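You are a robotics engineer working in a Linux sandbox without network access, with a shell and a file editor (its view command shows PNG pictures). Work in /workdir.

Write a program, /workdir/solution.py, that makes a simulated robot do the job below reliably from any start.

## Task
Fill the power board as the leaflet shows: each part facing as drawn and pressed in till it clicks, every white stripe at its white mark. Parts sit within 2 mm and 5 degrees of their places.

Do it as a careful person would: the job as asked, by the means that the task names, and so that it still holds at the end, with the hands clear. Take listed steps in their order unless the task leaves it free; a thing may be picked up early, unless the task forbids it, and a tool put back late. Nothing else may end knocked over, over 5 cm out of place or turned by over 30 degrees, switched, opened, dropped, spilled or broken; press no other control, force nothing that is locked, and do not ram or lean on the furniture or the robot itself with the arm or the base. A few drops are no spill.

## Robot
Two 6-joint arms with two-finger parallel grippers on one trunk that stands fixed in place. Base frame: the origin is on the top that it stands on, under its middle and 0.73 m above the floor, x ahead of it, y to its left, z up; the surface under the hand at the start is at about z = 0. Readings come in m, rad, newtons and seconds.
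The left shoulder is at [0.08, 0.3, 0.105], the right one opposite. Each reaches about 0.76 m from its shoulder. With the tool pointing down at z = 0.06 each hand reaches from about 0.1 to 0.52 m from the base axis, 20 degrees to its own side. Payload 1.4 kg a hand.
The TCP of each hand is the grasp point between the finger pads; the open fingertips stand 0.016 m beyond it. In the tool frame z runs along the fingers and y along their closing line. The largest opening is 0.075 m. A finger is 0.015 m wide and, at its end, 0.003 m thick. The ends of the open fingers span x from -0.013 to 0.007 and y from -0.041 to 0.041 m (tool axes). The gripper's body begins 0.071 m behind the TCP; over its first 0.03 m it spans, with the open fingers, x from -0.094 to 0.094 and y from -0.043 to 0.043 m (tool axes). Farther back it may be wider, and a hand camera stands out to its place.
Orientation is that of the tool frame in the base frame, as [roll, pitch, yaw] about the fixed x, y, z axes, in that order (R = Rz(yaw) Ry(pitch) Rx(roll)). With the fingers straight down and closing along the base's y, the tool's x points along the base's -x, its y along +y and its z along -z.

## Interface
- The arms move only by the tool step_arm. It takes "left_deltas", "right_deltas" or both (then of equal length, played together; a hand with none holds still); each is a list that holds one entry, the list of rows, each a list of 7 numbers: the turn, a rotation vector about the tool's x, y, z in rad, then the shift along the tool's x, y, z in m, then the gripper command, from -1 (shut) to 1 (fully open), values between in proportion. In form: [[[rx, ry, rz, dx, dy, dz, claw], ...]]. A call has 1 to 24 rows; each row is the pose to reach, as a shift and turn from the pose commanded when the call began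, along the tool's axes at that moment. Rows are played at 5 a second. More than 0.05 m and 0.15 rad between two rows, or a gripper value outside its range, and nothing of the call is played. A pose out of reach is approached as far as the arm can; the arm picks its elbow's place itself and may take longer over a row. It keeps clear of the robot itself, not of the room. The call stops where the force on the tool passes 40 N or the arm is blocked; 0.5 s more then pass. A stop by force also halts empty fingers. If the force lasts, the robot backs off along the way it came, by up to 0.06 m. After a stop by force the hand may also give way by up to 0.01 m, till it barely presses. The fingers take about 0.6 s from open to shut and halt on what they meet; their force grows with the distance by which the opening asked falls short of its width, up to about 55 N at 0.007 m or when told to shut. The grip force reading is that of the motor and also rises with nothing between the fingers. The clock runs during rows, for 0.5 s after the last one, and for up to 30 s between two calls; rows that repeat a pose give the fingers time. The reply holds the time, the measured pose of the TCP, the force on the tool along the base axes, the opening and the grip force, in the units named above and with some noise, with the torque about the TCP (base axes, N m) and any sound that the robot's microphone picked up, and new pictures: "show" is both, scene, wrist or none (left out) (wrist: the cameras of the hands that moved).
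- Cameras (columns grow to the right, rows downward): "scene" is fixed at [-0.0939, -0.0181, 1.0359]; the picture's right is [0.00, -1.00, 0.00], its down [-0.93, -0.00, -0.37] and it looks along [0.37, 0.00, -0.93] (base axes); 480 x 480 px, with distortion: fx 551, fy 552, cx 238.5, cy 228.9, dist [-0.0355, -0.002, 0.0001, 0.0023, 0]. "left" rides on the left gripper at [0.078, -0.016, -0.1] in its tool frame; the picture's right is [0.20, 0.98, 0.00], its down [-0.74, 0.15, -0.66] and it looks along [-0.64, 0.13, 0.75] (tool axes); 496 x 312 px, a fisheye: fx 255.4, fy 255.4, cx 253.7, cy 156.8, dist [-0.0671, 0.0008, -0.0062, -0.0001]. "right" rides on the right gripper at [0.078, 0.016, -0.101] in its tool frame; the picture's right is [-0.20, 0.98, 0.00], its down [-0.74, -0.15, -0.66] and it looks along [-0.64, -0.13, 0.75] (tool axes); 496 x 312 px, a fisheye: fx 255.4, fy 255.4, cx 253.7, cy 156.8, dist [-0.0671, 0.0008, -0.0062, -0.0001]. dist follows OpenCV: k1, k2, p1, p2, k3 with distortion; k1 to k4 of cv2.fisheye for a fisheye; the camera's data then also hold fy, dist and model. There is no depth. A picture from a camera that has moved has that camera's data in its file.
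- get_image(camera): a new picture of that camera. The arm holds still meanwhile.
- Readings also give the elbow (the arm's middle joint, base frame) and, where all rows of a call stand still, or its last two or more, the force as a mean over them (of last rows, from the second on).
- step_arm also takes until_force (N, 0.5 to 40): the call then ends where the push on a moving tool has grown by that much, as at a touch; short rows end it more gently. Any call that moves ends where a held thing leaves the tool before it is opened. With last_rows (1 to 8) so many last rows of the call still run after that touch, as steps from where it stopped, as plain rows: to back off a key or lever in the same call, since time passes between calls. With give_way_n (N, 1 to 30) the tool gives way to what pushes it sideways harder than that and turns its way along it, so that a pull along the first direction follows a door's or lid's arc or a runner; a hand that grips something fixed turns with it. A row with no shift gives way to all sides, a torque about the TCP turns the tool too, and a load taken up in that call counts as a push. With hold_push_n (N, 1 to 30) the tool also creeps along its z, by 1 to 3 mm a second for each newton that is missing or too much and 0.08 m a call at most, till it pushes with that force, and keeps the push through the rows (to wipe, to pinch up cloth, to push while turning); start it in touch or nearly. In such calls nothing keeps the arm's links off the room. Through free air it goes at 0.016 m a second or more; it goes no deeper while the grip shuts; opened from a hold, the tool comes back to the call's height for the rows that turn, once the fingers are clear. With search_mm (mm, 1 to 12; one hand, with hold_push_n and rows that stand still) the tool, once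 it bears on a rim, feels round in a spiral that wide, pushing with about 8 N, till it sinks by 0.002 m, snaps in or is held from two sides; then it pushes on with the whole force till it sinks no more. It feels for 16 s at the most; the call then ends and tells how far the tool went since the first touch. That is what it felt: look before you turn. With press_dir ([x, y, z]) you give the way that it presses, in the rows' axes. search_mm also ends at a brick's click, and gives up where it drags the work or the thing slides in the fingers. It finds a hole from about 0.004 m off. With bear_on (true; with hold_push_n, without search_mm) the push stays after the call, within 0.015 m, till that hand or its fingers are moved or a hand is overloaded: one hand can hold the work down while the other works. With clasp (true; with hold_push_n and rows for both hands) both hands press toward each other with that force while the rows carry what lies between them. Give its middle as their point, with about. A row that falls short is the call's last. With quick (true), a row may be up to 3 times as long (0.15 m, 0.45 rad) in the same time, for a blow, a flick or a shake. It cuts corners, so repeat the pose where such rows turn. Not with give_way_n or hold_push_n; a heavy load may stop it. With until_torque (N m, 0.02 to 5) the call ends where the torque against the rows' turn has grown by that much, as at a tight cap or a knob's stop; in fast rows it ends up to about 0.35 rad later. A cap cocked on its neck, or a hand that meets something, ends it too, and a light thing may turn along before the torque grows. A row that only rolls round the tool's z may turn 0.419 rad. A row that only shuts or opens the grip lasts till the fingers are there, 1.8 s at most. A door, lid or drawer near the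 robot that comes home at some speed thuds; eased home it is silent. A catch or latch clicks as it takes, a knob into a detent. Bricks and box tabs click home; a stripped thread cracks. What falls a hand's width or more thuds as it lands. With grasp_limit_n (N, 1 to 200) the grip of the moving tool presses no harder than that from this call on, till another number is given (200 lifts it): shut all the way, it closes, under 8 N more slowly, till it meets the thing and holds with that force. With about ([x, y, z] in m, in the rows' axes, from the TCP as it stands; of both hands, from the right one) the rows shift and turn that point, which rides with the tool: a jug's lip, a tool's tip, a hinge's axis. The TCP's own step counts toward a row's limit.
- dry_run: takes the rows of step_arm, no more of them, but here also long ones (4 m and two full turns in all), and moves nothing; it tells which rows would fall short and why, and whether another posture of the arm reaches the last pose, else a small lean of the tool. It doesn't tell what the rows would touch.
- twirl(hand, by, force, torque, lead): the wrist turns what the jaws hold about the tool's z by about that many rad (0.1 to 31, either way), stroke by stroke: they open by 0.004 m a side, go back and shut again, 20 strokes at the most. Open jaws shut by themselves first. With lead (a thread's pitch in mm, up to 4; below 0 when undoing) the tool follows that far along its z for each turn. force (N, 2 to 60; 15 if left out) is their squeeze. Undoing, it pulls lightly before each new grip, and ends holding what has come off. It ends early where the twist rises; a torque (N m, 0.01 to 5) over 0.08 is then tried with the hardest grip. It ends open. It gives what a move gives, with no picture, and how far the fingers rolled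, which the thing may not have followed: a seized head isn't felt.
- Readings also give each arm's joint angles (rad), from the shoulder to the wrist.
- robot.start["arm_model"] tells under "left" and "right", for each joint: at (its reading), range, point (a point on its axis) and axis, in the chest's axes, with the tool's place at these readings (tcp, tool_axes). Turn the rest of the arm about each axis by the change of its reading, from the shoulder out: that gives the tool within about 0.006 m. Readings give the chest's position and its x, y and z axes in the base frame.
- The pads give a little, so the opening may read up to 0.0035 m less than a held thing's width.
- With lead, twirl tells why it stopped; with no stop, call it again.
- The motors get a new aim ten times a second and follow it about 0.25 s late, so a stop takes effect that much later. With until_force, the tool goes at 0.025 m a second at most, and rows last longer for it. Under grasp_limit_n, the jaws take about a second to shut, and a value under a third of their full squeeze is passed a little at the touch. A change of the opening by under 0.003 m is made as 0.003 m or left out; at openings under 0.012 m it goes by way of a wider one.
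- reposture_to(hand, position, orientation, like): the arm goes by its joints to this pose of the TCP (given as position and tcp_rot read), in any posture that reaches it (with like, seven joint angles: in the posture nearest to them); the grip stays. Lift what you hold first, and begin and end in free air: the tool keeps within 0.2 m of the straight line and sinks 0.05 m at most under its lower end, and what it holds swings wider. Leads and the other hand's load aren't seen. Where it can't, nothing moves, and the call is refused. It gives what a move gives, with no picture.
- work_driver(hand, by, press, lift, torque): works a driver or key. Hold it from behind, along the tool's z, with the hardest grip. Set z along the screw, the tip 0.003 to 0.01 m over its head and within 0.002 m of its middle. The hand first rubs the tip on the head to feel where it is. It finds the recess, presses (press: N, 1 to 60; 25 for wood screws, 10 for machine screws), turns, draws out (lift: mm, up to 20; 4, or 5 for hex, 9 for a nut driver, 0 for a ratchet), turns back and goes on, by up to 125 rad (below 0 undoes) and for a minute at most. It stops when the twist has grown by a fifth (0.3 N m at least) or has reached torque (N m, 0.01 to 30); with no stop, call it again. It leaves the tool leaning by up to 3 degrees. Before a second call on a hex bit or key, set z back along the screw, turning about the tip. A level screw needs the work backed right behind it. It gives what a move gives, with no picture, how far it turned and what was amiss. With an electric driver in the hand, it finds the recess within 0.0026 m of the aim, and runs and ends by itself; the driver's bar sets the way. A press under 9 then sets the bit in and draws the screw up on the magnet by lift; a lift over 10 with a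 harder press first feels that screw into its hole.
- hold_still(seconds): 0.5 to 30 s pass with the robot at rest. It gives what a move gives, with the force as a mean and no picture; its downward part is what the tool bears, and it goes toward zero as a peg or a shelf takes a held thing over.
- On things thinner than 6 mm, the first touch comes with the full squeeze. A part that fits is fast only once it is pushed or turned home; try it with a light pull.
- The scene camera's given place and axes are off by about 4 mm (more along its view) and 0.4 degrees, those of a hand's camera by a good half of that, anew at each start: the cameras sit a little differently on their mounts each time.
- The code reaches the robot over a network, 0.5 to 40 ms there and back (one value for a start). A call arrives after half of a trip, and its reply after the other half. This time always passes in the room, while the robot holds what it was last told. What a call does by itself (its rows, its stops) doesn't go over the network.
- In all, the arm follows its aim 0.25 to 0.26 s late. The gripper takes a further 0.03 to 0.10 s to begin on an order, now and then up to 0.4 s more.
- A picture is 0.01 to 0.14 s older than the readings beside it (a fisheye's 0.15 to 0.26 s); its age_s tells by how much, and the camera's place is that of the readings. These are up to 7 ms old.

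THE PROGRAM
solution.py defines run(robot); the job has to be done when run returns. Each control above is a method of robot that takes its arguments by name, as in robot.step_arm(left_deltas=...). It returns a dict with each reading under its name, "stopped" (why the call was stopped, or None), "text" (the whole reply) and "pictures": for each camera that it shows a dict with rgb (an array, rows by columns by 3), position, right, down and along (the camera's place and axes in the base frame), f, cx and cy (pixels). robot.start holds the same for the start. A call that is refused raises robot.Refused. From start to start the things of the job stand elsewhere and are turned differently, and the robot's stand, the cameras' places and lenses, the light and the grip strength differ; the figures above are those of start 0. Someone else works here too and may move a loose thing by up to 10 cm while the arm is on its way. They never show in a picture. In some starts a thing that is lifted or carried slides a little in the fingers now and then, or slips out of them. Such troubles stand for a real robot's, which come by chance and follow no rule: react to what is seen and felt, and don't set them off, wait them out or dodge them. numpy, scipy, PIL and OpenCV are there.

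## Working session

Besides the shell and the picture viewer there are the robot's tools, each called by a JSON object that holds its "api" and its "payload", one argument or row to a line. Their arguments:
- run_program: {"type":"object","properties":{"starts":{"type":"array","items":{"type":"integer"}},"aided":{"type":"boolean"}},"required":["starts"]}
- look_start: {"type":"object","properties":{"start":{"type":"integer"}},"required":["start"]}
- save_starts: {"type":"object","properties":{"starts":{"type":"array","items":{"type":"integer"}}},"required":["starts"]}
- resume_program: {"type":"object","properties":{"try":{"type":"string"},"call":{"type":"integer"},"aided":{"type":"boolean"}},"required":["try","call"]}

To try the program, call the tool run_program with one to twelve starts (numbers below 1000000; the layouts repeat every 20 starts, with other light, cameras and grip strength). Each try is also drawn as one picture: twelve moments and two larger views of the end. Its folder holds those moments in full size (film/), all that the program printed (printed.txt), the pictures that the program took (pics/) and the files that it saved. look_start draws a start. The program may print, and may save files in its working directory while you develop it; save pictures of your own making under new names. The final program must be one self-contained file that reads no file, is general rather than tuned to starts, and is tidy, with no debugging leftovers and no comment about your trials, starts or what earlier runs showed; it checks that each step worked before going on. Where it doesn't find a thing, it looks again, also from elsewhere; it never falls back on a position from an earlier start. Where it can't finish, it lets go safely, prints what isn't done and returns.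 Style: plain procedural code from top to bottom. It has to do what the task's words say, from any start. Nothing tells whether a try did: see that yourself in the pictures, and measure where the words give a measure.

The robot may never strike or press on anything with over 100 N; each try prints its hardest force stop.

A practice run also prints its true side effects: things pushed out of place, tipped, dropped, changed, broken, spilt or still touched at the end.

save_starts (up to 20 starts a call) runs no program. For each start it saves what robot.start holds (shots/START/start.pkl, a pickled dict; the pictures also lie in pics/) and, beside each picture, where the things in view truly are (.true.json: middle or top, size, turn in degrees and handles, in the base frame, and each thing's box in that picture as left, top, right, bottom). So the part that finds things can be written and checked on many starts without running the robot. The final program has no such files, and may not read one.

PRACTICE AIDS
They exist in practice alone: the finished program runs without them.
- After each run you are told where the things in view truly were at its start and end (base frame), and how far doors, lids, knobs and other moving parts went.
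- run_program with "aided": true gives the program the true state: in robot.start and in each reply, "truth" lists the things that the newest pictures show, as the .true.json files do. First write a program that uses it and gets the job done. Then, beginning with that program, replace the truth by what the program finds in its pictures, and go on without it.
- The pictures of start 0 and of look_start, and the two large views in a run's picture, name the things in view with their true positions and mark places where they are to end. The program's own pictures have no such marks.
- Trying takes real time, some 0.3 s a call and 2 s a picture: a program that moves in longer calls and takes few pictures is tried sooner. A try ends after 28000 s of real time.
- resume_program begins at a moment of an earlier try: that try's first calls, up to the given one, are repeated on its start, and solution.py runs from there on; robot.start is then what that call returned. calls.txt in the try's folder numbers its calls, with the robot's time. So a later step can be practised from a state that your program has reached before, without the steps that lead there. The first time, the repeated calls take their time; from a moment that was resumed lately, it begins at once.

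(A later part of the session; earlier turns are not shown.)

```bash
cd /workdir && cat src/45_looking.py src/50_grasps.py
```

```text
# ---------------------------------------------------------------- keeping track of things by sight

@cache
def flips_of(kind):
    """The turns, end for end and about the upright axis, that leave a part's outline much as it is."""
    if kind == "fuse" or kind not in GRIPS:
        return np.eye(4)[None]
    count, middle = 72 if kind == "capacitor" else 2, np.array(GRIPS[kind][-1][2]) * MM
    over, spin = grid((0, np.pi), np.arange(count) * 2 * np.pi / count)
    return shift(middle) @ pose(turns(0, over) @ turns(2, spin)) @ shift(-middle)


def marking_scores(view, P):
    """For each flip of a capacitor, how well its stripe, tab, lid and lettering match what is light in the picture."""
    rings = np.array([(17.5, z) for z in range(3, 48, 4)] + [(r, z) for z in (50, 0) for r in (5, 9, 12, 15, 16.3)])
    radius, height, angle = *rings.T, np.radians(np.arange(72) * 5)[:, None]
    spots = np.stack(np.broadcast_arrays(radius * np.cos(angle), radius * np.sin(angle), height), -1)
    side, lid = radius > 17, height == 50
    normals = np.where(side[:, None], unit(spots * [1, 1, 0]), np.where(lid[:, None], Z, -Z))
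    lettering = side & (abs(angle - 1.5 * np.pi) < 0.63) & (abs(height - 25.5) < 8)
    white = np.where(side, abs(angle - np.pi) < 0.42, lid & (spots[..., 0] < -11) & (abs(spots[..., 1]) < 6))
    odds, found = np.select([white, lid & (radius < 13.5), lettering], [0.92, 0.75, 0.35], 0.05), []
    for F in flips_of("capacitor")[::72]:
        M = inverse(view.camera) @ P @ F
        points = carry(M, spots * MM)
        pixels, seen = in_sight(view, points)
        weight = seen * np.clip(-(normals @ M[:3, :3].T * unit(points)).sum(-1) * 2 - 0.3, 0, 1)
        found.append((sample(view.tone[..., 2].copy(), pixels), weight))
    shown = found[0][0][(found[0][1] > 0.3) & side]
    dark = np.percentile(shown, 20) if len(shown) > 20 else PAINTS["navy"][2]
    light = [(np.clip((tone - dark - 0.3) / 0.5, 0, 1), weight) for tone, weight in found]
    return np.array([(weight * np.log(p * w + (1 - p) * (1 - w))).sum() for w, weight in light for p in (np.roll(odds, k, 0) for k in range(72))]) / 300


def best_flip(view, thing, P):
    """Adds what the picture tells to the odds of each flip of the thing. Gives the likeliest flip, and the pose that goes with it."""
    flips = flips_of(thing.kind)
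    if thing.kind == "capacitor":
        poses, scores = P @ flips, marking_scores(view, P)
        thing.odds = 0.6 * ndimage.gaussian_filter1d(thing.odds.reshape(2, -1), 2, mode="wrap").ravel()
    else:
        poses = np.array([best_near([view], thing.model, M, spread_about(thing.model, M, 0.03, 0.0015), 3, 60) for M in P @ flips])
        scores = likeness(view, thing.model, poses)[0]
    k = (thing.odds + scores).argmax()
    order = np.einsum("aij,bij->ab", (flips[k] @ flips)[:, :3, :3], flips[:, :3, :3]).argmax(1)
    thing.odds = np.maximum((thing.odds + scores)[order] - (thing.odds + scores)[k], -0.6)
    return flips[k], poses[k]


def refit(view, thing, spread, flip=False):
    """The likeness and the pose of a thing in a picture, near where it is expected. With flip, it may prove to lie the other way round."""
    view.depth = depth_image(view, view.balls, blocks_in(view, thing))
    P = best_near([view], thing.model, pose_in(view, thing), 1.5 * spread)
    if flip and len(thing.odds) > 1:
        F, P = best_flip(view, thing, P)
        thing.pose, spread = thing.pose @ F, carry_nudge(F) @ spread @ carry_nudge(F).T
    P = fit_edges(view, thing.model, pose_in(view, thing), spread, P)[0]
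    return joint_likeness([view], thing.model, P[None])[0], P


def between_pads(thing):
    """The pose of a held thing, set square and central between the pads."""
    across = thing.pose[1, :3]
    axis = abs(across).argmax()
    round_about = {"capacitor": 2, "fuse": 1}.get(thing.kind, axis)
    closing = np.eye(3)[axis] * np.sign(across[axis]) if axis == round_about else unit(across * (np.arange(3) != round_about))
    middle = np.array(next((grip for grip in GRIPS[thing.kind] if grip[0] == axis), GRIPS[thing.kind][0])[2]) * MM
    P = shift(PAD) @ pose(turn(np.cross(thing.pose[:3, :3] @ closing, Y))) @ shift(-PAD) @ thing.pose
    return shift(-carry(P, middle)[1] * Y) @ P


def hold_look(hand, doubt=1):
    """Looks how the held thing sits in the fingers, and gives the picture. With little doubt, a small change counts as noise."""
    thing, view = now.held[hand], look(hand)
    if doubt >= 1:
        thing.pose = between_pads(thing)
    spread = spread_about(thing.model, thing.pose, (0.02, 0.07 * doubt, 0.02), (0.0025 * doubt, 0.0007, 0.0025 * doubt))
    spread[2, 2] += 0.08 ** 2 * (thing.kind == "capacitor")
    score, P = refit(view, thing, spread, doubt >= 1)
    steady = doubt < 1 and not differs(thing, pose_in(view, thing), P, 0.0015, 0.06)
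    thing.pose = thing.pose @ nudge(gap(pose_in(view, thing), P) * (0.25 if steady else 1))
    return view


def is_known(thing):
    return any(other is thing for other in now.things)


def lose(thing):
    """Notes that a thing is no longer where it was thought to be."""
    now.lost.append(middle_of(thing))
    now.things = [other for other in now.things if other is not thing]


def check_things(view, wanted):
    """Fits the wanted thing and its loose neighbours anew."""
    for thing in [t for t in now.things if t.place is None and t.kind in GRIPS and np.linalg.norm(middle_of(t) - middle_of(wanted)) < 0.09]:
        view.depth = depth_image(view, view.balls, blocks_in(view, thing))
        if likeness(view, thing.model, pose_of(thing)[None])[1][0] > (0.15 if thing is wanted else 0.6):
            score, P = refit(view, thing, spread_about(thing.model, pose_of(thing), (0.04, 0.04, 0.08), (0.004, 0.004, 0.001)), thing is wanted)
            if score > 0.2:
                thing.pose = inverse(board_pose()) @ P
            else:
                lose(thing)


# ---------------------------------------------------------------- surveying the bench

def bench_spots():
    """Points all over the part of the bench on which things can lie."""
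    spots = np.stack(grid(np.arange(0.08, 0.58, 0.025), np.arange(-0.425, 0.44, 0.025), [0.015]), -1)
    return spots[block_distances(np.c_[spots + 0.03 * Z, np.zeros(len(spots))], fixed_blocks()) > 0]


def view_quality(hand, cameras, spots):
    """How well the hand's camera would show each spot from each pose, were nothing but its own gripper in the way."""
    seen = carry(inverse(cameras), spots)
    ranges = np.linalg.norm(seen, axis=-1)
    clear = sample(now.clear[hand], project(now.lens[hand], seen), cv2.INTER_NEAREST)
    return clear * np.minimum(0.24 / ranges, 1) ** 2 * np.clip((cameras[:, 2:3, 3] - spots[:, 2]) / ranges * 1.5 - 0.3, 0, 1)


def vantage(hand, spots, needs, earlier=()):
    """A tool pose from which the camera sees most of what is needed, unlike the earlier postures, and how much that is."""
    count, chance, mount = 4000, now.chance, camera_mount(hand)
    targets = spots[chance.choice(len(spots), count, p=needs / needs.sum())]
    R = turns(2, np.arctan2(targets[:, 1] - shoulder(hand)[1], targets[:, 0] - shoulder(hand)[0]) + chance.uniform(-0.5, 0.5, count)) \
        @ turns(0, chance.uniform(-0.7, 0.7, count)) @ turns(1, chance.uniform(-0.9, 0.8, count)) @ np.diag([-1, 1, -1]) @ turns(2, chance.uniform(-1.9, 1.9, count))
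    G = pose(R, targets - R @ mount[:3, :3] @ unit([0, -0.3, 1]) * chance.uniform(0.2, 0.32, (count, 1)) - R @ mount[:3, 3])
    G = G[within_limits(joints_for(hand, G), 0.1)][:350]
    if len(G) == 0:
        return None, 0
    q, other = joints_for(hand, G), body_balls(OTHER[hand], parked(OTHER[hand]))
    worth = view_quality(hand, G @ mount, spots) @ needs * (clearance(hand, q, all_blocks(), other) > 0.025)
    for before in earlier:
        worth *= 1 - 0.8 * np.exp(-((q - before) ** 2).sum(1) / 1.2 ** 2)
    return G[worth.argmax()], worth.max()


def find_board():
    """Finds the board roughly in the fixed camera's picture. Tells whether it is there."""
    view = look("scene")
    match, camera = print_search(view, inverse(board_pose()) @ view.camera, 300, np.arange(-3, 4) * 0.04, [0])
    board = view.camera @ inverse(camera)
    now.first_errors[:4] = *board[:2, 3], BOARD_TOP, np.arctan2(board[1, 0], board[0, 0])
    set_errors(now.first_errors)
    now.scene = register(view, camera, np.diag([0.008] * 3 + [0.008] * 3) ** 2)[0] if match > 0.5 else None
    return match > 0.5


def learn_arm(hand):
    """Looks at the board from several sides to learn how the arm and its camera err. Tells whether it has seen the board."""
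    marks, earlier, views = carry(board_pose(), np.array(MARKS) * [MM, MM, 0]), [], []
    for _ in range(9):
        G = vantage(hand, marks, np.ones(len(marks)), earlier)[0]
        if G is not None and reach(hand, G):
            earlier.append(true_joints(hand))
            view = look(hand)
            views += [Record(lens=view.lens, grey=view.grey)] * (view.marks >= 18)
        if len(views) == 5:
            find_fingertips(hand, views)
            break
    return len(views) > 1


def sweep(spots, needs, most):
    """Looks at the spots from one place after another, and gives the pictures one by one."""
    for _ in range(most):
        choices = [(*vantage(hand, spots, needs + 1e-6), hand) for hand in HANDS]
        G, worth, hand = max(choices, key=lambda choice: choice[1])
        if G is None:
            continue
        quality = view_quality(hand, (G @ camera_mount(hand))[None], spots)[0]
        needs *= 1 - 0.4 * quality
        park(OTHER[hand])
        if reach(hand, G):
            view = look(hand)
            view.depth = depth_image(view, view.balls, foot_blocks())
            needs *= 1 - 0.9 * quality * in_sight(view, carry(inverse(view.camera), spots))[1]
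            yield view


# ---------------------------------------------------------------- choosing grasps

# Where a part can be gripped: the closing axis, the part's width along it, and the middle and half size of the faces (mm).
GRIPS = {
    "fuse": [(0, 9.8, (0, 0, 5), (0, 10, 0)), (1, 38, (0, 0, 5), (3.5, 0, 3.5))],
    "relay": [(0, 16, (0, 0, 11), (0, 14.5, 11)), (1, 29, (0, 0, 11), (8, 0, 11))],
    "terminal block": [(0, 16, (0, 0, 10), (0, 16, 10)), (1, 32, (0, 0, 10), (8, 0, 10))],
    "choke": [(0, 12, (0, 0, 19), (0, 11, 12)), (1, 32, (0, 0, 1.5), (9, 0, 1.5)), (1, 29.2, (0, 0, 18.3), (5, 0, 0))],
    "transformer": [(0, 30, (0, 0, 20.5), (0, 11, 8)), (1, 42, (0, 0, 19), (8, 0, 19))],
    "control card": [(0, 10.8, (-4.6, 0, 24), (0, 17, 11)), (1, 54, (0, 0, 20), (0, 0, 20)), (2, 40, (0, 0, 20), (0, 26, 0))],
    "rectifier": [(0, 21, (2.5, 0, 33), (0, 25, 7)), (1, 50, (2.5, 0, 20), (10.5, 0, 20))],
    "capacitor": [(1, 35, (0, 0, 25), (0, 0, 24))],
}
PAD = np.array([-3, 0, 8]) * MM


def depth_in_pad(points):
    """How far inside the outline of a finger's pad points of the tool's frame lie."""
    x, z = points[..., 0], points[..., 2]
    return np.minimum.reduce([0.016 - z, 0.006 - x, 0.87 * (x + 0.011) - 0.45 * (z - 0.016), z + 0.016, x + 0.02])


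def hold_of(faces, T):
    """How firmly pads hold the faces with the tool at T (part's frame): the spread of the points that they surely cover."""
    points = inverse(T)[:, None, :3] @ np.concatenate([faces, np.ones(faces.shape[:-1] + (1,))], -1)[..., None]
    points = points[..., 0][..., [0, 1, 2]]
    weight = np.clip(depth_in_pad(points) / 0.004, 0, 1)
    total = weight.sum(1) + 1e-9
    middle = (weight[..., None] * points).sum(1) / total[:, None]
    spread = np.sqrt((weight * ((points - middle[:, None])[..., [0, 2]] ** 2).sum(-1)).sum(1) / total)
    return spread * np.minimum(np.sort(weight, 1)[:, -2], 1)


def pick_from(options, keep):
    return Record(**{key: value[keep] for key, value in vars(options).items()})


def joined(sets):
    return Record(**{key: np.concatenate([vars(options)[key] for options in sets]) for key in vars(sets[0])})


def gripper_balls(hand, G, openings):
    """The gripper's balls for a stack of tool poses and openings."""
    shut, wide = hand_balls(hand, 0), hand_balls(hand, 1)
    balls = shut + np.asarray(openings)[:, None, None] * (wide - shut)
    return np.concatenate([balls[..., :3] @ np.swapaxes(G[:, :3, :3], 1, 2) + G[:, None, :3, 3], balls[..., 3:]], -1)


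@cache
def grasps_of(kind):
    """Tool poses T in the part's frame at which it can be held, with the width, the faces and the firmness of each."""
    model, sets = model_of(kind), []
    for axis, width, middle, half in GRIPS[kind]:
        middle, half, closing = np.array(middle) * MM, np.array(half) * MM, np.eye(3)[axis]
        counts = np.where(half > 0, 7 if (half > 0).sum() == 2 else 49, 1)
        faces = middle + np.stack(grid(*[np.linspace(-h, h, n) for h, n in zip(half, counts)]), -1)
        spots = middle + np.stack(grid(*[np.linspace(-1, 1, 2 * int(h / 0.0055 + 0.5) + 1) * max(h - 0.002, 0) for h in half]), -1)
        tilt, flip, spot = grid(np.arange(36) * np.pi / 18, (1, -1), np.arange(len(spots)))
        z = turns(axis, tilt) @ -(X if axis == 2 else Z)
        R = frame(z, np.cross(flip[:, None] * closing, z))
        T = pose(R, spots[spot] - R @ PAD)
        hold = hold_of(faces, T)
        balls = gripper_balls("left", T, np.full(len(T), width * MM + 0.003))
        keep = (hold > 0.002) & (block_distances(balls, thing_blocks(model, np.eye(4))).min(1) > 0)
        for spin in pose(turns(2, np.arange(12 if kind == "capacitor" else 1) * np.pi / 12)):
            sets.append(Record(T=spin @ T[keep], width=np.full(keep.sum(), width * MM), hold=hold[keep], cost=np.zeros(keep.sum()),
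                               faces=np.broadcast_to(np.float32(carry(spin, faces)), (keep.sum(), 49, 3))))
    return joined(sets)


def likenesses(kind):
    """Poses, in a part's frame, in which it looks and works the same."""
    about = shift([0, 0, 0.005]) @ pose(turns(1, np.radians([0, -10, 10, -20, 20]))) @ shift([0, 0, -0.005]) if kind == "fuse" else np.eye(4)[None]
    return np.concatenate([about, about @ pose(turns(2, np.pi))]) if kind in ("fuse", "choke") else about


def posture_cost(q):
    """Grows as the joints near their limits or the elbow straightens."""
    room = np.minimum(q - LIMITS[:, 0], LIMITS[:, 1] - q) - [0, 0, 0.25, 0, 0, 0]
    return (np.clip(1 - room / 0.25, 0, 3) ** 2).sum(-1)


def reachable(hand, G, back, margin=0.05):
    """Which tool poses the arm can take, and also that far back along the tool and that far up."""
    return np.all([within_limits(joints_for(hand, M), margin) for M in (G, G @ shift(-back * Z), shift(back * Z) @ G)], 0)


def arm_has_room(hand, q, blocks, slack=0):
    """Whether the arm itself is clear of the blocks, and the hand of the arm."""
    arm, tool = arm_balls(hand, q), move_balls(tool_pose(hand, q), rough_balls(hand, 0.05))
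    return np.minimum(block_distances(arm[:, 2:], blocks).min(1) - 0.012, self_room(hand, arm, tool) - 0.004) > -0.006 * slack


def weak_cost(hold):
    return np.clip(1 - hold / 0.0045, 0, 1) ** 2 * 8


def shunned(hand, thing, T):
    """A cost for tool poses, in the part's frame, that lie near those which have failed."""
    cost = np.zeros(len(T))
    for failed in (inverse(F) @ T for who, F in thing.failures if who == hand):
        cost += 8 * np.exp((np.trace(failed[:, :3, :3], axis1=1, axis2=2) - 3) / 0.25 - (failed[:, :3, 3] ** 2).sum(1) / 0.02 ** 2)
    return cost


def fittings(hand, thing, place, grasps, slack=0):
    """Those of the grasps with which the hand can press the part into its place, the best first. Slack eases the margins."""
    sets, blocks = [], all_blocks(but=thing)
    for same in likenesses(thing.kind):
        G = place_pose(place) @ same @ grasps.T
        options = pick_from(Record(**vars(grasps) | {"G": G, "same": np.broadcast_to(same, G.shape)}), G[:, 2, 2] < -np.cos(0.56 + 0.12 * slack))
        sets.append(pick_from(options, reachable(hand, options.G, 0.03 - 0.015 * slack, 0.06 - 0.04 * slack)))
    options = joined(sets)
    if len(options.G) == 0:
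        return options
    q = joints_for(hand, options.G)
    room = block_distances(gripper_balls(hand, options.G, options.width + 0.005), blocks).min(1)
    under = carry(inverse(options.T), np.array([[0, 0, thing.model.high[2] / 2]]))[:, 0] - PAD
    lever = np.linalg.norm((options.G[:, :2, :3] @ under[..., None])[..., 0], axis=1)
    options.cost = options.cost + (np.arccos(-options.G[:, 2, 2].clip(-1, 1)) / 0.35) ** 2 + posture_cost(q) + weak_cost(options.hold) \
        + (lever / 0.005) ** 2 + 4 * np.clip(1 - room / 0.004, 0, 2) ** 2 + shunned(hand, thing, options.T)
    options = pick_from(options, (room > (-0.003 if thing.kind == "fuse" else 0.0005) - 0.003 * slack) & arm_has_room(hand, q, blocks, slack))
    return pick_from(options, np.argsort(options.cost))


def pickings(hand, thing, P):
    """The grasps with which the hand can take up the part from the pose P, the best first."""
    grasps, blocks = grasps_of(thing.kind), all_blocks(but=thing)
    G = P @ grasps.T
    grasps = pick_from(grasps, (G[:, 2, 2] < -np.cos(0.85)) & (abs(G[:, 2, 1]) < (0.14 if thing.kind == "capacitor" else 0.5)))
    k, lean = grid(np.arange(len(grasps.T)), np.radians([0, -6, 6, -12, 12, -18, 18]))
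    options = pick_from(grasps, k)
    options.lean, options.G = lean, P @ options.T @ shift(PAD) @ pose(turns(0, lean)) @ shift(-PAD)
    options = pick_from(options, reachable(hand, options.G, 0.03))
    if len(options.G) == 0:
        return options
    options.opening = np.minimum(options.width + 0.014, WIDEST)
    for _ in range(2):
        room = block_distances(gripper_balls(hand, options.G, options.opening)[:, :2 * len(FINGER_BALLS)], blocks).min(1)
        back = shift(-np.clip(0.0015 - room, 0, 0.01)[:, None] * Z)
        options.G, options.T = options.G @ back, options.T @ back
    options.hold = hold_of(options.faces, options.T @ shift(-abs(np.sin(options.lean) * options.width / 2)[:, None] * Z))
    options = pick_from(options, options.hold > 0.0012)
    if len(options.G) == 0:
        return options
    q = joints_for(hand, options.G)
    sweep = [gripper_balls(hand, options.G @ shift(-back * Z), opening) for back, opening in ((0, options.width), (0, options.opening), (0.012, options.opening), (0.025, options.opening))]
    room = block_distances(np.concatenate(sweep, 1), blocks).min(1)
    crowding = np.clip(1 - block_distances(body_balls(hand, q, 0.05)[:, 8:], foot_blocks()).min(1) / 0.035, 0, 1)
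    lever = np.linalg.norm((carry(options.G, PAD[None])[:, 0] - carry(P, thing.model.middle))[:, :2], axis=1)
    options.cost = (np.arccos(-options.G[:, 2, 2].clip(-1, 1)) / 0.6) ** 2 + (options.lean * options.width / 0.004) ** 2 + posture_cost(q) \
        + weak_cost(options.hold) + (lever / 0.015) ** 2 + 12 * crowding ** 2 + shunned(hand, thing, options.T)
    options.approach = inverse(P) @ options.G
    options = pick_from(options, (room > 0.0005) & within_limits(q) & arm_has_room(hand, q, blocks))
    return pick_from(options, np.argsort(options.cost))


def varied(options, count):
    """The best of the options that differ from one another."""
    left, kept = np.arange(len(options.T)), []
    while len(left) and len(kept) < count:
        kept.append(left[0])
        D = inverse(options.T[left[0]]) @ options.T[left] @ shift(PAD)
        left = left[(np.trace(D[:, :3, :3], axis1=1, axis2=2) < 2.93) | (np.linalg.norm(D[:, :3, 3] - PAD, axis=1) > 0.003)]
    return pick_from(options, np.array(kept, int))


def room_between(giver, gives, takes):
    """The room between the two grippers while one takes the part from the other, for each pair of grasps."""
    a = [gripper_balls(giver, gives.T @ shift(-back * Z), gives.width + wider) for back, wider in ((0, 0), (0, 0.008))]
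    b = [gripper_balls(OTHER[giver], takes.T @ shift(-back * Z), takes.width + wider) for back, wider in ((0, 0.012), (0, 0))]
    return np.array([np.minimum(ball_distance(a[0][i], b[0]), ball_distance(a[1][i], b[1])) for i in range(len(gives.T))])


def meeting(giver, thing, give, take, blocks):
    """The cost and the part's pose for handing it over with these two tool poses; None where the arms cannot meet."""
    taker, count = OTHER[giver], 12000
    R = Rotation.random(count, random_state=now.chance).as_matrix()
    R = R[((R @ give[:3, 2])[:, 2] < 0.1) & ((R @ take[:3, 2])[:, 2] < 0.1)]
    P = pose(R, now.chance.uniform([0.17, -0.15, 0.11], [0.4, 0.15, 0.24], (len(R), 3)) - R @ thing.model.middle)
    cost = 15 * P[:, 2, 3] + 5 * abs(P[:, 0, 3] - 0.22)
    for hand, T in ((giver, give), (taker, take), (giver, give @ shift(-0.04 * Z)), (taker, take @ shift(-0.04 * Z))):
        q = joints_for(hand, P @ T)
        keep = within_limits(q, 0.1)
        P, cost = P[keep], (cost + posture_cost(q) / 2 + 0.2 * abs(q[:, 4] - np.pi / 2))[keep]
    for k in np.argsort(cost)[:40]:
        qa, qb = (joints_for(hand, P[k] @ T @ shift(np.array([0, -0.04])[:, None] * Z)) for hand, T in ((giver, give), (taker, take)))
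        if min(clearance(giver, qa, blocks, arm_balls(taker, qb[0])).min(), clearance(taker, qb, blocks, arm_balls(giver, qa[0])).min()) > 0.018:
            return cost[k], P[k]
    return None


def pair_costs(room, slack=0):
    return np.where(room > 0.002 - 0.003 * slack, 6 * np.clip(1 - room / 0.008, 0, 2) ** 2, np.inf)


def best_pair(giver, thing, gives, takes, slack=0):
    """The cheapest way of handing the part over from one of the first grasps to one of the second; None where there is none."""
    gives, takes = varied(gives, 30), varied(takes, 50 if len(gives.T) > 1 else 200)
    if len(gives.T) == 0 or len(takes.T) == 0:
        return None
    cost = gives.cost[:, None] + takes.cost + pair_costs(room_between(giver, gives, takes), slack)
    for _ in range(6):
        i, j = np.unravel_index(cost.argmin(), cost.shape)
        if np.isinf(cost[i, j]):
            break
        met = meeting(giver, thing, gives.T[i], takes.T[j], all_blocks(but=thing))
        if met:
            return Record(cost=cost[i, j] + met[0], grasp=pick_from(gives, i), take=pick_from(takes, j), P=met[1])
        cost[np.ix_(*[np.einsum("nij,ij->n", o.T[:, :3, :3], o.T[k, :3, :3]) > 2.8 for o, k in ((gives, i), (takes, j))])] = np.inf
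    return None


def stopovers(hand, thing, takes):
    """Grasps from which the hand can give the part back to one of the other hand's grasps, the best first."""
    grasps, takes = grasps_of(thing.kind), varied(takes, 8)
    firm = np.flatnonzero(grasps.hold > 0.7 * np.median(grasps.hold))
    options = pick_from(grasps, now.chance.permutation(firm)[:300 if len(takes.T) else 0])
    if len(options.T):
        options.cost = weak_cost(options.hold) + shunned(hand, thing, options.T) \
            + (takes.cost[:, None] + pair_costs(room_between(OTHER[hand], takes, options))).min(0)
    return pick_from(options, np.argsort(options.cost))


def way_on(hand, thing, place, grasps, slack=0):
    """The cheapest way to the place from one of this hand's grasps: straight, by the other hand, or there and back. None where there is none."""
    if len(grasps.T) == 0:
        return None
    direct = fittings(hand, thing, place, grasps, slack)
    ways = [Record(cost=direct.cost[0], grasp=pick_from(direct, 0), take=None)] if len(direct.T) else []
    for fitter, toll, enough in ((OTHER[hand], 3, 8 + 8 * slack), (hand, 8, 16 + 8 * slack)):
        if all(way.cost > enough for way in ways):
            takes = fittings(fitter, thing, place, grasps_of(thing.kind))
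            way = best_pair(hand, thing, grasps, stopovers(OTHER[hand], thing, takes) if fitter == hand else takes, slack)
            ways += [Record(**vars(way) | {"cost": way.cost + toll})] if way else []
    return min(ways, key=lambda way: way.cost, default=None)
```

```bash
cd /workdir && cat src/60_handling.py src/70_job.py; echo ------; cat dev.py solution.py
```

```text
# ---------------------------------------------------------------- handling

def parked(hand):
    return joints_for(hand, pose(turn(0.3 * SIDE[hand] * Z) @ turn(-0.3 * Y) @ np.diag([-1, 1, -1]), [0.3, 0.42 * SIDE[hand], 0.17]))


def park(hand):
    return abs(true_joints(hand) - parked(hand)).max() < 0.06 or travel(hand, parked(hand), rest=1)


def reach(hand, G):
    """Brings the hand to the pose G, and the other arm out of its way."""
    goal, other = joints_for(hand, G), OTHER[hand]
    if not within_limits(goal, 0):
        return False
    if ball_distance(body_balls(hand, goal), body_balls(other, true_joints(other))) < 0.07:
        park(other)
    return travel(hand, goal) or (park(other) and travel(hand, goal)) or (park(hand) and travel(hand, goal))


def pose_over(hand, G, way):
    """A pose some centimetres from G along the way, leant if need be, from which the arm can travel freely."""
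    outward = unit((G[:3, 3] - shoulder(hand)) * [1, 1, 0])
    height, lean = grid(np.arange(0.02, 0.1, 0.01), np.array([0, 0.1, 0.2, 0.3, -0.15]))
    poses = pose(Rotation.from_rotvec(lean[:, None] * np.cross(outward, Z)).as_matrix() @ G[:3, :3], G[:3, 3] + height[:, None] * way)
    q = joints_for(hand, poses)
    worth = np.minimum(clearance(hand, q, all_blocks()), 0.022) - 0.02 * abs(lean) - 0.1 * abs(height - 0.05)
    return poses[np.where(within_limits(q, 0.03), worth, -1).argmax()]


def back_away(hand, way, distance=0.015):
    """Draws the hand straight back a little, and then on into free air."""
    G = true_tool(hand)
    glide(hand, shift(distance * way) @ G, 0.006, 0)
    glide(hand, pose_over(hand, G, way), rest=0)


def steering(view):
    """What takes a pose as a hand's picture has it into the pose to command."""
    return true_tool(view.hand) @ inverse(tool_in(view, view.hand))


def hold(hand, thing, T):
    thing.hand, thing.pose, now.held[hand], now.gripped[hand] = hand, inverse(T), thing, width_of(hand)


def let_go(hand, wider):
    thing, now.held[hand] = now.held[hand], None
    if thing.hand == hand:
        thing.hand, thing.pose = None, inverse(board_pose()) @ pose_of(thing)
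    grip(hand, min(now.gripped[hand] + 0.002 + wider, WIDEST))


def close_on(hand, grasp, opening):
    """Shuts the fingers, and opens them again unless they have come to the width of the grasp."""
    if -0.005 < grip(hand, 0) - grasp.width < 0.002:
        return True
    grip(hand, opening)
    return False


def differs(thing, A, B, distance, angle):
    """Whether two poses of a thing lie farther apart than this."""
    return np.linalg.norm(carry(A, thing.model.middle) - carry(B, thing.model.middle)) > distance or np.linalg.norm(gap(A, B)[:3]) > angle


def pick(hand, thing, grasp):
    """Takes the thing up. Gives None where it does not lie as planned, else whether the grasp worked."""
    planned = pose_of(thing)
    grip(hand, grasp.opening)
    if not reach(hand, pose_over(hand, planned @ grasp.approach, unit(Z - grasp.G[:3, 2]))):
        return False
    for back in (0.025, 0.004):
        view = look(hand)
        check_things(view, thing)
        if not is_known(thing) or differs(thing, planned, pose_of(thing), 0.006, 0.15):
            if back < 0.01:
                back_away(hand, -grasp.G[:3, 2])
            return None
        G = steering(view) @ pose_of(thing) @ grasp.approach
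        glide(hand, G @ shift(-back * Z))
        settle(hand, G @ shift(-back * Z), 0.0015)
    glide(hand, G, free=False)
    if not close_on(hand, grasp, grasp.opening):
        back_away(hand, -G[:3, 2])
        return False
    hold(hand, thing, grasp.T)
    back_away(hand, Z)
    hold_look(hand, 1.3)
    return True


def hand_over(giver, thing, way):
    """Passes the thing to the other hand. Gives None where it does not sit as planned, else whether the new grasp worked."""
    taker, planned, opening = OTHER[giver], thing.pose, min(way.take.width + 0.014, WIDEST)
    grip(taker, opening)
    if not (reach(giver, way.P @ inverse(thing.pose)) and travel(taker, joints_for(taker, pose_of(thing) @ way.take.T @ shift(-0.045 * Z)))):
        return False
    hold_look(giver)
    for back in (0.022, 0):
        view = look(taker)
        score, P = refit(view, thing, spread_about(thing.model, pose_of(thing), 0.03, 0.003), True)
        if differs(thing, planned, thing.pose, 0.005, 0.14) or score < 0.1:
            glide(taker, true_tool(taker) @ shift(-0.025 * Z), rest=0)
            return None if score >= 0.1 else False
        G = steering(view) @ P @ way.take.T @ shift(-back * Z)
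        glide(taker, G)
        settle(taker, G, 0.0012)
    if not close_on(taker, way.take, opening):
        glide(taker, true_tool(taker) @ shift(-0.045 * Z), rest=0)
        hold_look(giver, 1.3)
        return False
    hold(taker, thing, way.take.T)
    let_go(giver, 0.009)
    glide(giver, true_tool(giver) @ shift(-0.05 * Z))
    hold_look(taker)
    return True


def put_down(hand):
    """Lays the held thing on the freest piece of bench that the hand can reach, and looks how it has come to lie."""
    thing, blocks = now.held[hand], all_blocks()
    x, y, lean, roll = grid(np.arange(0.16, 0.45, 0.03), SIDE[hand] * np.arange(0, 0.36, 0.03), np.array([-0.4, 0, 0.4]), np.arange(-2, 3) * 0.7)
    R = turns(2, np.arctan2(y - shoulder(hand)[1], x - shoulder(hand)[0]) + roll) @ turns(1, lean) @ np.diag([-1, 1, -1])
    low = np.r_[carry(thing.pose, thing.model.corners), hand_balls(hand, width_of(hand))[:, :3] + 0.002 * Z]
    G = pose(R, np.stack([x, y, 0.001 - (R[:, 2] @ low.T).min(1)], -1))
    G = G[reachable(hand, G, 0.03, 0.1)]
    room = np.minimum(clearance(hand, joints_for(hand, G), blocks[1:]), 0.04) - 0.5 * carry(G @ thing.pose, thing.model.middle[None])[:, 0, 2]
    for k in np.argsort(-room)[:4]:
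        if reach(hand, pose_over(hand, G[k], Z)):
            glide(hand, G[k], 0.008, free=False)
            break
    let_go(hand, 0.014)
    back_away(hand, Z)
    lose(thing)


# ---------------------------------------------------------------- pressing parts home

def seat_of(kind):
    """The heights over its place at which a part first touches and under which it has entered, its play along x and y, and its pins' reach."""
    reach = {"fuse": 15, "control card": 27, "capacitor": 5, "rectifier": 19, "transformer": 17}.get(kind, 10)
    return np.array([*{"fuse": (9.7, 7.3, 1.5, 1.3), "control card": (7.4, 5.2, 0.5, 0.8)}.get(kind, (5, 3.2, 0.7, 0.7)), reach]) * MM


def back_off(hand, G, point):
    """A small change of every joint that lifts the point by 4 mm and otherwise only turns the tool about it."""
    twists = now.chance.normal(size=(1500, 3)) * 0.023
    steps = np.linalg.solve(jacobian(hand, joints_for(hand, G), shift(point)), np.c_[twists, np.tile(0.004 * Z, (len(twists), 1))].T).T
    stirred = np.minimum(abs(steps) / [0.011, 0.018, 0.018, 0.018, 0.018, 0.018], 1).min(1)
    return steps[(stirred - 6 * np.linalg.norm(twists, axis=1) - (steps[:, 1] > 0) - 1.0 * ~within_limits(joints_for(hand, G) + steps, 0.015)).argmax()]


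def peck(hand, G, point, step):
    """Sets the tool down lightly at the pose G. Each joint comes in from the same side every time, so friction errs alike."""
    q, way = joints_for(hand, G), -np.sign(step)
    ahead, back = (leads(hand, q, sign * way) + sign * way * BACKLASH for sign in (1, -1))
    up = np.eye(6)[1] * -0.003 / np.hypot(*(point - shoulder(hand))[:2])
    hover = q - joint_errors(hand, q) + up + ahead
    rows = [hover - ahead + step + back] * 2 + [*np.linspace(hover + step, hover, 4), hover, hover, *[hover - k * up for k in (1, 2, 3.2, 3.2)]]
    return play({hand: np.clip(rows, LIMITS[:, 0] + 0.003, LIMITS[:, 1] - 0.003)})


def sight_errors(thing, view):
    """Draws of how far (x, y, z, heading) a held part may truly be from where its hand's camera sees it."""
    ray = unit(carry(pose_in(view, thing), thing.model.middle) - view.camera[:3, 3])
    across = 0.00035 if view.marks >= 6 else 0.0007
    draws = now.chance.normal(size=(2000, 4)) * [across, across, across, 0.04 if thing.kind == "capacitor" else 0.008]
    draws[:, :3] += 0.001 * now.chance.normal(size=(2000, 1)) * ray
    return draws * np.where(np.arange(2000) % 5 == 0, 2.5, 1)[:, None]


def best_aim(kind, errors, misses):
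    """Where to set the part down next (x, y, z, heading), given where it has come to stand without entering."""
    touch, _, play_x, play_y, arm = seat_of(kind)

    def astray(v):
        return np.hypot(v[..., 0] / play_x, v[..., 1] / play_y) + abs(v[..., 3]) * arm / play_x

    weights = np.ones(len(errors))
    for miss in misses:
        weights *= 1 - 0.8 / (1 + astray(miss + errors) ** 8)
    if misses and kind != "fuse":
        weights *= np.exp(-0.5 * ((np.median([miss[2] for miss in misses]) + errors[:, 2] - touch) / 0.0003) ** 2) + 0.01
    weights /= weights.sum()
    aims = -np.r_[[weights @ errors], errors[now.chance.choice(len(errors), 100, p=weights)]]
    return aims[(np.exp(-0.5 * (astray(aims[:, None] + errors) / 1.2) ** 2) @ weights).argmax()]


def offset_from(place, view, thing):
    """How far (x, y, z, heading) a picture shows the part from its place."""
    return gap(place_pose(place), pose_in(view, thing))[[3, 4, 5, 2]]


def press(hand, thing, place, entered):
    """Pushes ever harder till the part clicks, unless it proves to stand on its pins. Tells whether it clicked."""
    clicks, point = now.clicks, pose_of(thing)[:3, 3]
    for force in (7, 12, 17, 22, 26, 30, 34):
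        if push(hand, point, -force * Z, 3) or now.clicks > clicks or point[2] - pose_of(thing)[2, 3] > 0.018:
            break
        if force == 7 and offset_from(place, hold_look(hand, 0.5), thing)[2] > entered:
            break
    push(hand, point, 0 * Z, 3)
    return now.clicks > clicks


def insert(hand, thing, place, grasp):
    """Tries the held part on its place till it enters, and presses it home. Gives None where it has slid too far, else whether it clicked."""
    touch, entered = seat_of(thing.kind)[:2]
    thing.pose = thing.pose @ inverse(grasp.same)
    planned, over = thing.pose, shift((touch + 0.008) * Z) @ place_pose(place)
    if not reach(hand, pose_over(hand, over @ inverse(thing.pose), Z)):
        return False
    view = hold_look(hand)
    if differs(thing, planned, thing.pose, 0.004, 0.15):
        return None
    glide(hand, steering(view) @ over @ inverse(thing.pose))
    view, clicks = hold_look(hand, 0.5), now.clicks
    steer, errors, misses, bias = steering(view), sight_errors(thing, view), [], np.zeros(4)
    step = back_off(hand, true_tool(hand), pose_of(thing)[:3, 3])
    for tries in range(1, 25):
        aim = best_aim(thing.kind, errors, misses)
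        P = steer @ place_pose(place) @ pose(turn((aim - bias)[3] * Z), (aim - bias)[:3] + touch * Z)
        if not within_limits(joints_for(hand, P @ inverse(thing.pose)), 0) or peck(hand, P @ inverse(thing.pose), P[:3, 3], step):
            break
        landed = offset_from(place, hold_look(hand, 0.5), thing)
        if now.clicks > clicks or (landed[2] - aim[2] < entered + 0.0006 and press(hand, thing, place, entered + aim[2])):
            break
        misses.append(landed)
        bias += np.clip(landed - aim, [-0.003, -0.003, 0, -0.05], [0.003, 0.003, 0, 0.05]) * max(0.9 / tries, 0.35)
        glide(hand, shift(max(touch + aim[2] + 0.005 - landed[2], 0.003) * Z) @ true_tool(hand), 0.004, 0)
    if now.clicks > clicks:
        let_go(hand, 0.007)
        thing.place, thing.pose = place, inverse(board_pose()) @ place_pose(place)
    back_away(hand, Z)
    return now.clicks > clicks


# ---------------------------------------------------------------- the job

def best_pick(place):
    """The hand, the part and the grasp that lead most easily to the place; None where no part can be taken."""
    parts = [thing for thing in now.things if thing.kind == PLACES[place][0] and thing.place is None]
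    ways = [(way.cost, hand, thing, way.grasp) for thing in parts for hand in HANDS
            if (way := way_on(hand, thing, place, pickings(hand, thing, pose_of(thing))))]
    return min(ways, key=lambda way: way[0])[1:] if ways else None


def next_step(place):
    """Brings a part one step nearer to the place: takes it up, hands it over or presses it in."""
    hand = next((hand for hand in HANDS if now.held[hand]), None)
    if hand is None:
        search()
        choice = best_pick(place)
        if choice is None:
            return
        hand, thing, grasp = choice
        worked = pick(hand, thing, grasp)
    else:
        thing = now.held[hand]
        held = Record(T=inverse(thing.pose)[None], width=np.array([width_of(hand)]), hold=np.array([0.005]), cost=np.zeros(1))
        way = way_on(hand, thing, place, held, slack=1)
        if way is None:
            return put_down(hand)
        if way.take is None:
            grasp, worked = way.grasp, insert(hand, thing, place, way.grasp)
        else:
            hand, grasp, worked = OTHER[hand], way.take, hand_over(hand, thing, way)
    if worked is False:
        thing.failures.append((hand, grasp.T))


def fill(place):
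    """Works at one place till its part has clicked in. Tells whether it has."""
    for _ in range(16):
        try:
            next_step(place)
        except InterruptedError:
            for hand in HANDS:
                grip(hand, width_of(hand) if now.held[hand] else max(width_of(hand), 0.02))
                back_away(hand, Z)
        if any(thing.place == place for thing in now.things):
            return True
    return False
------
from lib import *
import lib,pickle,time,os,inspect,traceback,resource
np.set_printoptions(precision=4,suppress=True,linewidth=200)
LIVE='runs' in os.getcwd() or 'x_start' in os.getcwd()
TRACE=open('trace.txt','w') if LIVE else None
def trace(*a):
    if TRACE: print(*[str(x).replace(', ',',') for x in a],file=TRACE,flush=True)
def mm(v,d=1): return (np.asarray(v)*1000).round(d).tolist() if d else (np.asarray(v)*1000).round().astype(int).tolist()
def deg(v): return np.degrees(v).round(1).tolist()
def dump(name,d):
    if LIVE:
        with open(name,'ab') as f: pickle.dump(d,f)
def loads(path):
    out=[]
    with open(path,'rb') as f:
        while f.peek(1): out.append(pickle.load(f))
    return out
def said(r): return [l for l in r['text'].split('\n') if l and not l.startswith(('t:','left_','right_','chest','left joints','right joints'))]
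KIND={'striped capacitor':'capacitor','board relay':'relay','ring choke':'choke','finned rectifier':'rectifier','board transformer':'transformer','terminal block':'terminal block','cartridge fuse':'fuse','control card':'control card','pink parts pad':'pink pad','grey parts pad':'grey pad'}
def true_pose(t):
    k=KIND[t['name']]; m=model_of(k)
    R=turn(np.radians(t['yaw'])*Z)@turn(np.radians(t['tilt'])*X)@turn((0 if k=='capacitor' else np.pi/2)*Z)
    if k=='fuse': R=turn(np.radians(t['yaw']+90)*Z)
    if 'pad' in k: return pose(R,[*t['centre'][:2],0])
    return pose(R,np.array(t['centre'])-R@m.middle)
def true_board(T):
    tr={x['name']:x for x in T}
    c=np.array(tr['gas nozzle']['centre'])-[.01,.4,0] if 'gas nozzle' in tr else np.array(tr['fan housing']['centre'])-[.01,-.405,0]
    return shift([c[0],c[1],BOARD_TOP])
def true_things(T,B=None):
    B=true_board(T) if B is None else B
    return [new_thing(KIND[t['name']],board_pose()@inverse(B)@true_pose(t)) for t in T if t['name'] in KIND]
def off(thing,place,P=None):
    P=pose_of(thing) if P is None else P
    g=min((gap(place_pose(place)@s,P) for s in likenesses(thing.kind)),key=lambda g:np.linalg.norm(g[:3]))
    return f"t{deg(g[:3])} s{mm(P[:3,3]-place_pose(place)[:3,3])}"
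def wrap(name):
    def deco(f):
        old=getattr(lib,name); new=lambda *a,**k: f(old,*a,**k); setattr(lib,name,new); globals()[name]=new
    return deco
STATE=Record(truth=[],pic=-1,log=[],pecks=0)
def callers(n=2): return '/'.join([f.function for f in inspect.stack(0)[2:] if f.function not in('<lambda>','_','deco')][:n])
@wrap('play')
def _(old,aims,opening=None,**o):
    try: t='slip'; t=old(aims,opening,**o); return t
    finally:
        r=now.reading
        trace('   ',r['t'],callers(2),t or '',said(r) or '',*[f"{h[0]} p{mm(true_tool(h)[:3,3])} e{mm(now.aim[h]-read_joints(h),0)} f{r[h+'_ft_force']} w{r[h+'_width']*1000:.1f}" for h in aims])
def compact(v):
    return dict(rgb=v.rgb.astype(np.uint8),lens=v.lens,camera=v.camera,hand=v.hand,marks=v.marks,board=board_pose(),balls=v.balls,t=now.reading['t'],q=getattr(v,'q',None),
                tool=tool_in(v,v.hand) if v.hand!='scene' else None,truth=STATE.truth,errors=now.errors,things=[(t.kind,pose_in(v,t),t.hand,t.place) for t in now.things])
@wrap('look')
def _(old,name):
    r=now.robot.get_image(camera=name); STATE.truth=r.get('truth',[]); v=make_view(name,r['pictures'][name]); STATE.pic+=1; v.n=STATE.pic
    dump('views.pkl',compact(v)|dict(tag=callers(2))); trace(f'  view#{v.n} {name} m{v.marks}',callers(2),*(['SNAP'] if 'snap' in r.get('text','') else [])); return v
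FITS=[0]
def truth_near(view,thing,P):
    c=carry(P,thing.model.middle); T=[t for t in STATE.truth if KIND.get(t['name'])==thing.kind]
    if not T or not hasattr(STATE,'B'): return ''
    t=min(T,key=lambda t:np.linalg.norm(t['centre']-c)); return f"true{mm(carry(board_pose()@inverse(STATE.B),np.array(t['centre']))-c,0)}y{t['yaw']:.0f}t{t['tilt']:.0f}"
@wrap('refit')
def _(old,view,thing,spread,flip=False):
    start=pose_in(view,thing); score,P=old(view,thing,spread,flip); tag=callers(2)
    dump('fits.pkl',dict(n=getattr(view,'n',-1),kind=thing.kind,start=start,P=P,score=score,tag=tag,spread=spread))
    g=gap(start,P); o=np.sort(thing.odds); second=(thing.odds.round(2).tolist() if len(o)==4 else np.round([thing.odds[6:67].max(),thing.odds[72:].max()],2).tolist() if len(o)>4 else '') if flip else ''
    trace(f"  fit#{FITS[0]} {thing.kind[:5]} s{score:.2f} t{deg(g[:3])} d{mm(carry(P,thing.model.middle)-carry(start,thing.model.middle))}",second,truth_near(view,thing,P)); FITS[0]+=1
    return score,P
def say_miss(hand,G): g=gap(true_tool(hand),G); return f"{deg(g[:3])}{mm(g[3:])}"
@wrap('settle')
def _(old,hand,G,*a,**k):
    m=say_miss(hand,G); r=old(hand,G,*a,**k); trace('  settle',m,'->',say_miss(hand,G)); return r
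def step(name,letter):
    @wrap(name)
    def _(old,hand,*a):
        trace(name.upper(),hand,a[0].kind if a else '',now.reading['t']); STATE.pecks=0; r='slip'
        try: r=old(hand,*a); return r
        finally:
            STATE.log.append(letter+hand[0]+{True:'',False:'!',None:'?','slip':'SLIP'}[r]+(str(STATE.pecks) if STATE.pecks else '')); trace('=>',STATE.log[-1])
for n,l in (('pick','P'),('hand_over','H'),('insert','I'),('put_down','D')): step(n,l)
@wrap('peck')
def _(old,*a): STATE.pecks+=1; return old(*a)
@wrap('best_aim')
def _(old,*a): r=old(*a); trace(' aim',mm(r)); return r
@wrap('offset_from')
def _(old,place,view,thing): r=old(place,view,thing); trace(' landed',mm(r),'tilt',mm(gap(place_pose(place),pose_in(view,thing))[:2],0)); return r
@wrap('push')
def _(old,hand,point,force,rows=5):
    c=now.clicks; r=old(hand,point,force,rows)
    if now.clicks>c: STATE.log.append(f'{-force[2]:.0f}N')
    return r
@wrap('lose')
def _(old,thing): trace('LOSE',thing.kind); STATE.log.append('lose-'+thing.kind[:3]); old(thing)
@wrap('way_on')
def _(old,hand,thing,place,grasps,slack=0):
    w=old(hand,thing,place,grasps,slack); trace(' way',hand,len(grasps.T),w and f"{w.cost:.1f} {'direct' if w.take is None else 'over' if hasattr(w.take,'same') else 'twice'} w{w.grasp.width*1000:.0f} hold{w.grasp.hold*1000:.1f}"+(f" take w{w.take.width*1000:.0f} hold{w.take.hold*1000:.1f}" if w.take else '')); return w
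@wrap('fill')
def _(old,place):
    trace('FILL',place,PLACES[place][0]); STATE.log=[]; t=now.reading['t']; r=False
    try: r=old(place); return r
    finally: print(place,PLACES[place][0][:3],*STATE.log,f"{now.reading['t']-t:.0f}s",'' if r else 'FAILED',flush=True)
def usage(): print(f"t{now.reading['t']:.0f} cpu{time.process_time():.0f} mem{resource.getrusage(0).ru_maxrss//1024}")
import sys; sys.path.insert(0,'/workdir')
from dev import *
COUNT={k:sum(p[0]==k for p in PLACES) or 1 for k in SHAPES}
def take_truth():
    for t in true_things(STATE.truth,STATE.B):
        same=[o for o in now.things if o.kind==t.kind]
        if len(same)<COUNT[t.kind] and all(np.linalg.norm(middle_of(o)-middle_of(t))>.012 for o in same): now.things.append(t)
def search():
    if len(now.things)==14: return
    for h in HANDS: park(h)
    look('scene'); take_truth(); spots=bench_spots(); needs=np.exp(-np.linalg.norm(spots-(now.lost or [0])[-1],axis=1)/.1)
    if len(now.things)<14:
      for v in sweep(spots,needs,4):
        take_truth()
        if len(now.things)==14: break
lib.search=search
def run(robot):
  try:
    begin(robot); STATE.B=true_board(robot.start['truth']); now.unseen=[block(np.eye(4),(50,-700,0),(600,700,55))]
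    for h in HANDS: park(h)
    find_board()
    for h in HANDS: learn_arm(h); park(h)
    look('scene'); truths=[STATE.truth]; spots=bench_spots(); needs=np.ones(len(spots))
    for v in sweep(spots,needs,10): truths.append(STATE.truth); trace('needs',needs.mean().round(2),(needs>.5).sum())
    for STATE.truth in truths: take_truth()
    now.unseen=[]; print(len(now.things),mm(now.errors[:3]-STATE.B[:3,3]),now.reading['t'])
    for place in range(12):
        if now.reading['t']>2200: break
        if not fill(place):
            for h in HANDS:
                if now.held[h]: put_down(h)
    for h in HANDS: park(h)
  except Exception: print(traceback.format_exc()[-900:])
  usage()
```

```bash
cd /workdir && cat pk.py fv.py nth.py tr.sh t17.py ed.py | head -120; python pk.py 017_10 4 10 | head -70
```

```text
# python pk.py RUN_START nth... : landings of the nth insertions
import sys,re
L=open('/workdir/runs/'+sys.argv[1].replace('_','_start')+'/trace.txt').read().split('\nINSERT')[1:]
for n in sys.argv[2:]:
    t=L[int(n)].split('\n=>')[0].split('\n'); out=[]; truth=''
    for l in t:
        if l.startswith(' landed'): v=eval(l.split()[1]); out.append(f"{v[0]},{v[1]},{v[2]},{v[3]:.0f}")
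        elif 'push/press' in l and out and not out[-1].endswith('P'): out[-1]+='P'
        elif l.startswith(' aim'): aim=l
        elif 'true[' in l: truth=l
    print(n,t[0],' '.join(out[:22]),aim,truth.split(None,1)[1])
# python fv.py RUN_START [full] i j-k ...  : crops of logged fits;  vN = whole view N
from lib import *
import pickle,sys,show,glob
def loads(path,keep=None):
    out=[]
    with open(path,'rb') as f:
        while f.peek(1):
            d=pickle.load(f); out.append(d if keep is None or len(out) in keep else None)
            if keep is not None and len(out)>max(keep): break
    return out
def crop(v,f,size=300,full=False,dots=True):
    m=model_of(f['kind']); C=inverse(v['camera'])
    px=project(v['lens'],carry(C@f['P'],m.corners)); c=(px.min(0)+px.max(0))/2; h=max(np.ptp(px,axis=0).max()/2*1.5,30)
    if full: h=110
    k=size/(2*h); M=np.array([[-k,0,k*(c[0]+h)],[0,-k,k*(c[1]+h)]])
    im=cv2.warpAffine(v['rgb'],M,(size,size),flags=cv2.INTER_CUBIC); im=(255*(im/255)**.75).astype(np.uint8)
    sh=showing_edges(m,inverse(C@f['P'])[:3,3])
    for q in project(v['lens'],carry(C@f['P'],m.edge[sh]))@M[:,:2].T+M[:,2]:
        if dots: cv2.circle(im,np.round(q).clip(-9,999).astype(int),1,(255,0,255),-1)
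    return im
if __name__=='__main__':
    ims=[]; full=False; dots=True; size=240
    for a in sys.argv[1:]:
        if a=='full': full=True; size=400
        elif a=='big': size=400
        elif a=='bare': dots=not dots
        elif '_' in a: d='runs/'+a.replace('_','_start'); F=loads(d+'/fits.pkl')
        elif a[0]=='v': ims.append(loads(d+'/views.pkl',[int(a[1:])])[-1]['rgb'][::-1,::-1]); size=400
        else:
            I=[i for i in (range(int(a.split('-')[0]),int(a.split('-')[1])+1) if '-' in a else [int(a)]) if i<len(F)]; V=loads(d+'/views.pkl',[F[i]['n'] for i in I])
            for i in I:
                im=crop(V[F[i]['n']],F[i],size,full,dots); cv2.putText(im,f"{i} {F[i]['tag'][-14:]} {F[i]['score']:.2f}",(2,12),0,.42,(255,255,0)); ims.append(im)
    show.sheet(ims,3 if size>300 else 5,'a')
# python nth.py RUN_START n k -> fit number of k-th fit in nth insert
import sys,re
L=open('/workdir/runs/'+sys.argv[1].replace('_','_start')+'/trace.txt').read().split('\nINSERT')[1:]
print(sys.argv[1],*[re.findall(r'fit#(\d+)',L[int(a.split(':')[0])].split('\n=>')[0])[int(a.split(':')[1])] for a in sys.argv[2:]])
#!/bin/bash
# tr.sh RUN_START 'from-pattern' nth lines [width]
f=/workdir/runs/${1/_/_start}/trace.txt; n=$(grep -n "$2" $f | sed -n "${3}p" | cut -d: -f1)
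tail -n +$n $f | head -$4 | sed -E "s/the commanded pose is now the measured one//; s/ +/ /g; s/follow\///; s/hold_look/hl/" | cut -c1-${5:-150}
import re,numpy as np,sys
np.set_printoptions(precision=1,suppress=True,linewidth=200)
for s in (4,6,10):
  for n,t in enumerate(open(f'runs/017_start{s}/trace.txt').read().split('\nINSERT')[1:]):
    t=t.split('\n=>')[0].split('\n')
    if 'fuse' in t[0]: continue
    E=[];Ls=[];A=[];fresh=False;F=[]
    for l in t:
        if l.startswith(' aim'): a=eval(l.split()[1])
        if 'peck/insert' in l and ' e[' in l: e=eval(re.search(r' e(\[.*?\])',l)[1]); fresh=True; f=eval(re.search(r' f(\[.*?\])',l)[1])
        if l.startswith(' landed') and fresh: E.append(e); Ls.append(eval(l.split()[1])); A.append(a); F.append(f); fresh=False
    if len(E)<12: continue
    E,Ls,A=map(np.array,(E,Ls,A)); b=np.zeros(4); R=[]
    for k in range(len(E)): R.append(Ls[k]-A[k]+b); b=b+np.clip(Ls[k]-A[k],[-3,-3,0,-50],[3,3,0,50])*max(.9/(k+1),.35)
    R=np.array(R); print(s,n,t[0][1:12],'z',np.median(Ls[:,2]),'res',R.mean(0)[[0,1,3]],'sd',R.std(0)[[0,1,3]],'e',E.mean(0).round(),E.std(0),'aim sd',A.std(0)[:2])
def sub(f,a,b,n=None):
    f=__import__('glob').glob('/workdir/src/'+f+'*')[0] if f[0].isdigit() else '/workdir/'+f
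    s=open(f).read(); assert a in s,(f,a); assert n is not None or s.count(a)==1,('many',f,a); open(f,'w').write(s.replace(a,b))
def swap(f,name,new):
    import re
    f=__import__('glob').glob('/workdir/src/'+f+'*')[0]; s=open(f).read()
    m=re.search(r'^(@cache\n)?def '+name+r'\(.*?(?=\n\n\n|\Z)',s,re.S|re.M); assert m,name
    tail=s[m.end():]; new=new.strip('\n')
    open(f,'w').write(s[:m.start()]+new+(tail if new and tail else '\n' if new else tail.lstrip('\n')))
4  left relay 814.7 -1.7,2.5,2.6,-28P -3.1,2.3,2.9,-27P 3.7,0.5,2.9,-4 0.4,-0.7,4.7,-1 2.1,0.9,2.8,6 2.6,-0.4,2.7,2 1.0,-0.4,4.2,1 1.1,-0.0,4.0,0 1.0,0.9,3.9,11 1.0,0.5,3.8,5 1.4,-0.1,3.7,-3 -1.0,0.1,2.1,-2P -1.1,0.1,2.1,-3P 0.9,0.1,3.9,-3 -2.1,-0.1,2.1,-6P -2.3,-0.2,2.1,-8P -2.2,1.1,2.4,-9P -2.4,1.1,2.4,-10P 0.3,-0.7,4.1,0P 0.5,-0.1,2.4,-1P  aim [0.2,0.1,0.4,-2.4] relay s0.84 t[0.5,-1.1,0.0] d[0.9,0.3,-0.5]  true[-2,0,2]y-91t4
10  left relay 2582.3 -3.4,8.9,4.7,-8 -0.1,4.5,4.7,-2 1.7,3.5,4.6,-0 1.3,0.4,6.2,3 0.9,-0.3,6.4,2 1.0,-0.2,6.4,-2 1.0,-0.3,6.4,0 0.9,-0.1,6.2,4 1.0,-0.5,6.5,2 -2.3,-0.5,4.7,-7P -1.9,-0.6,4.7,-14P -1.5,-0.6,4.7,-4 -1.5,-0.2,4.8,0P -1.6,-0.1,4.8,-4P -0.8,-1.1,4.6,-1 0.7,-0.3,6.5,4 0.8,-0.3,6.5,0 -1.6,-0.1,4.8,-0 -1.0,0.7,4.8,-2 -1.2,1.2,4.7,-5 0.9,-0.4,6.5,-2 -1.3,0.1,4.7,-7  aim [-0.3,-0.0,0.1,1.1] relay s0.36 t[-0.3,0.5,0.0] d[-0.1,-0.1,-0.0]  true[0,0,0]y-91t1
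```

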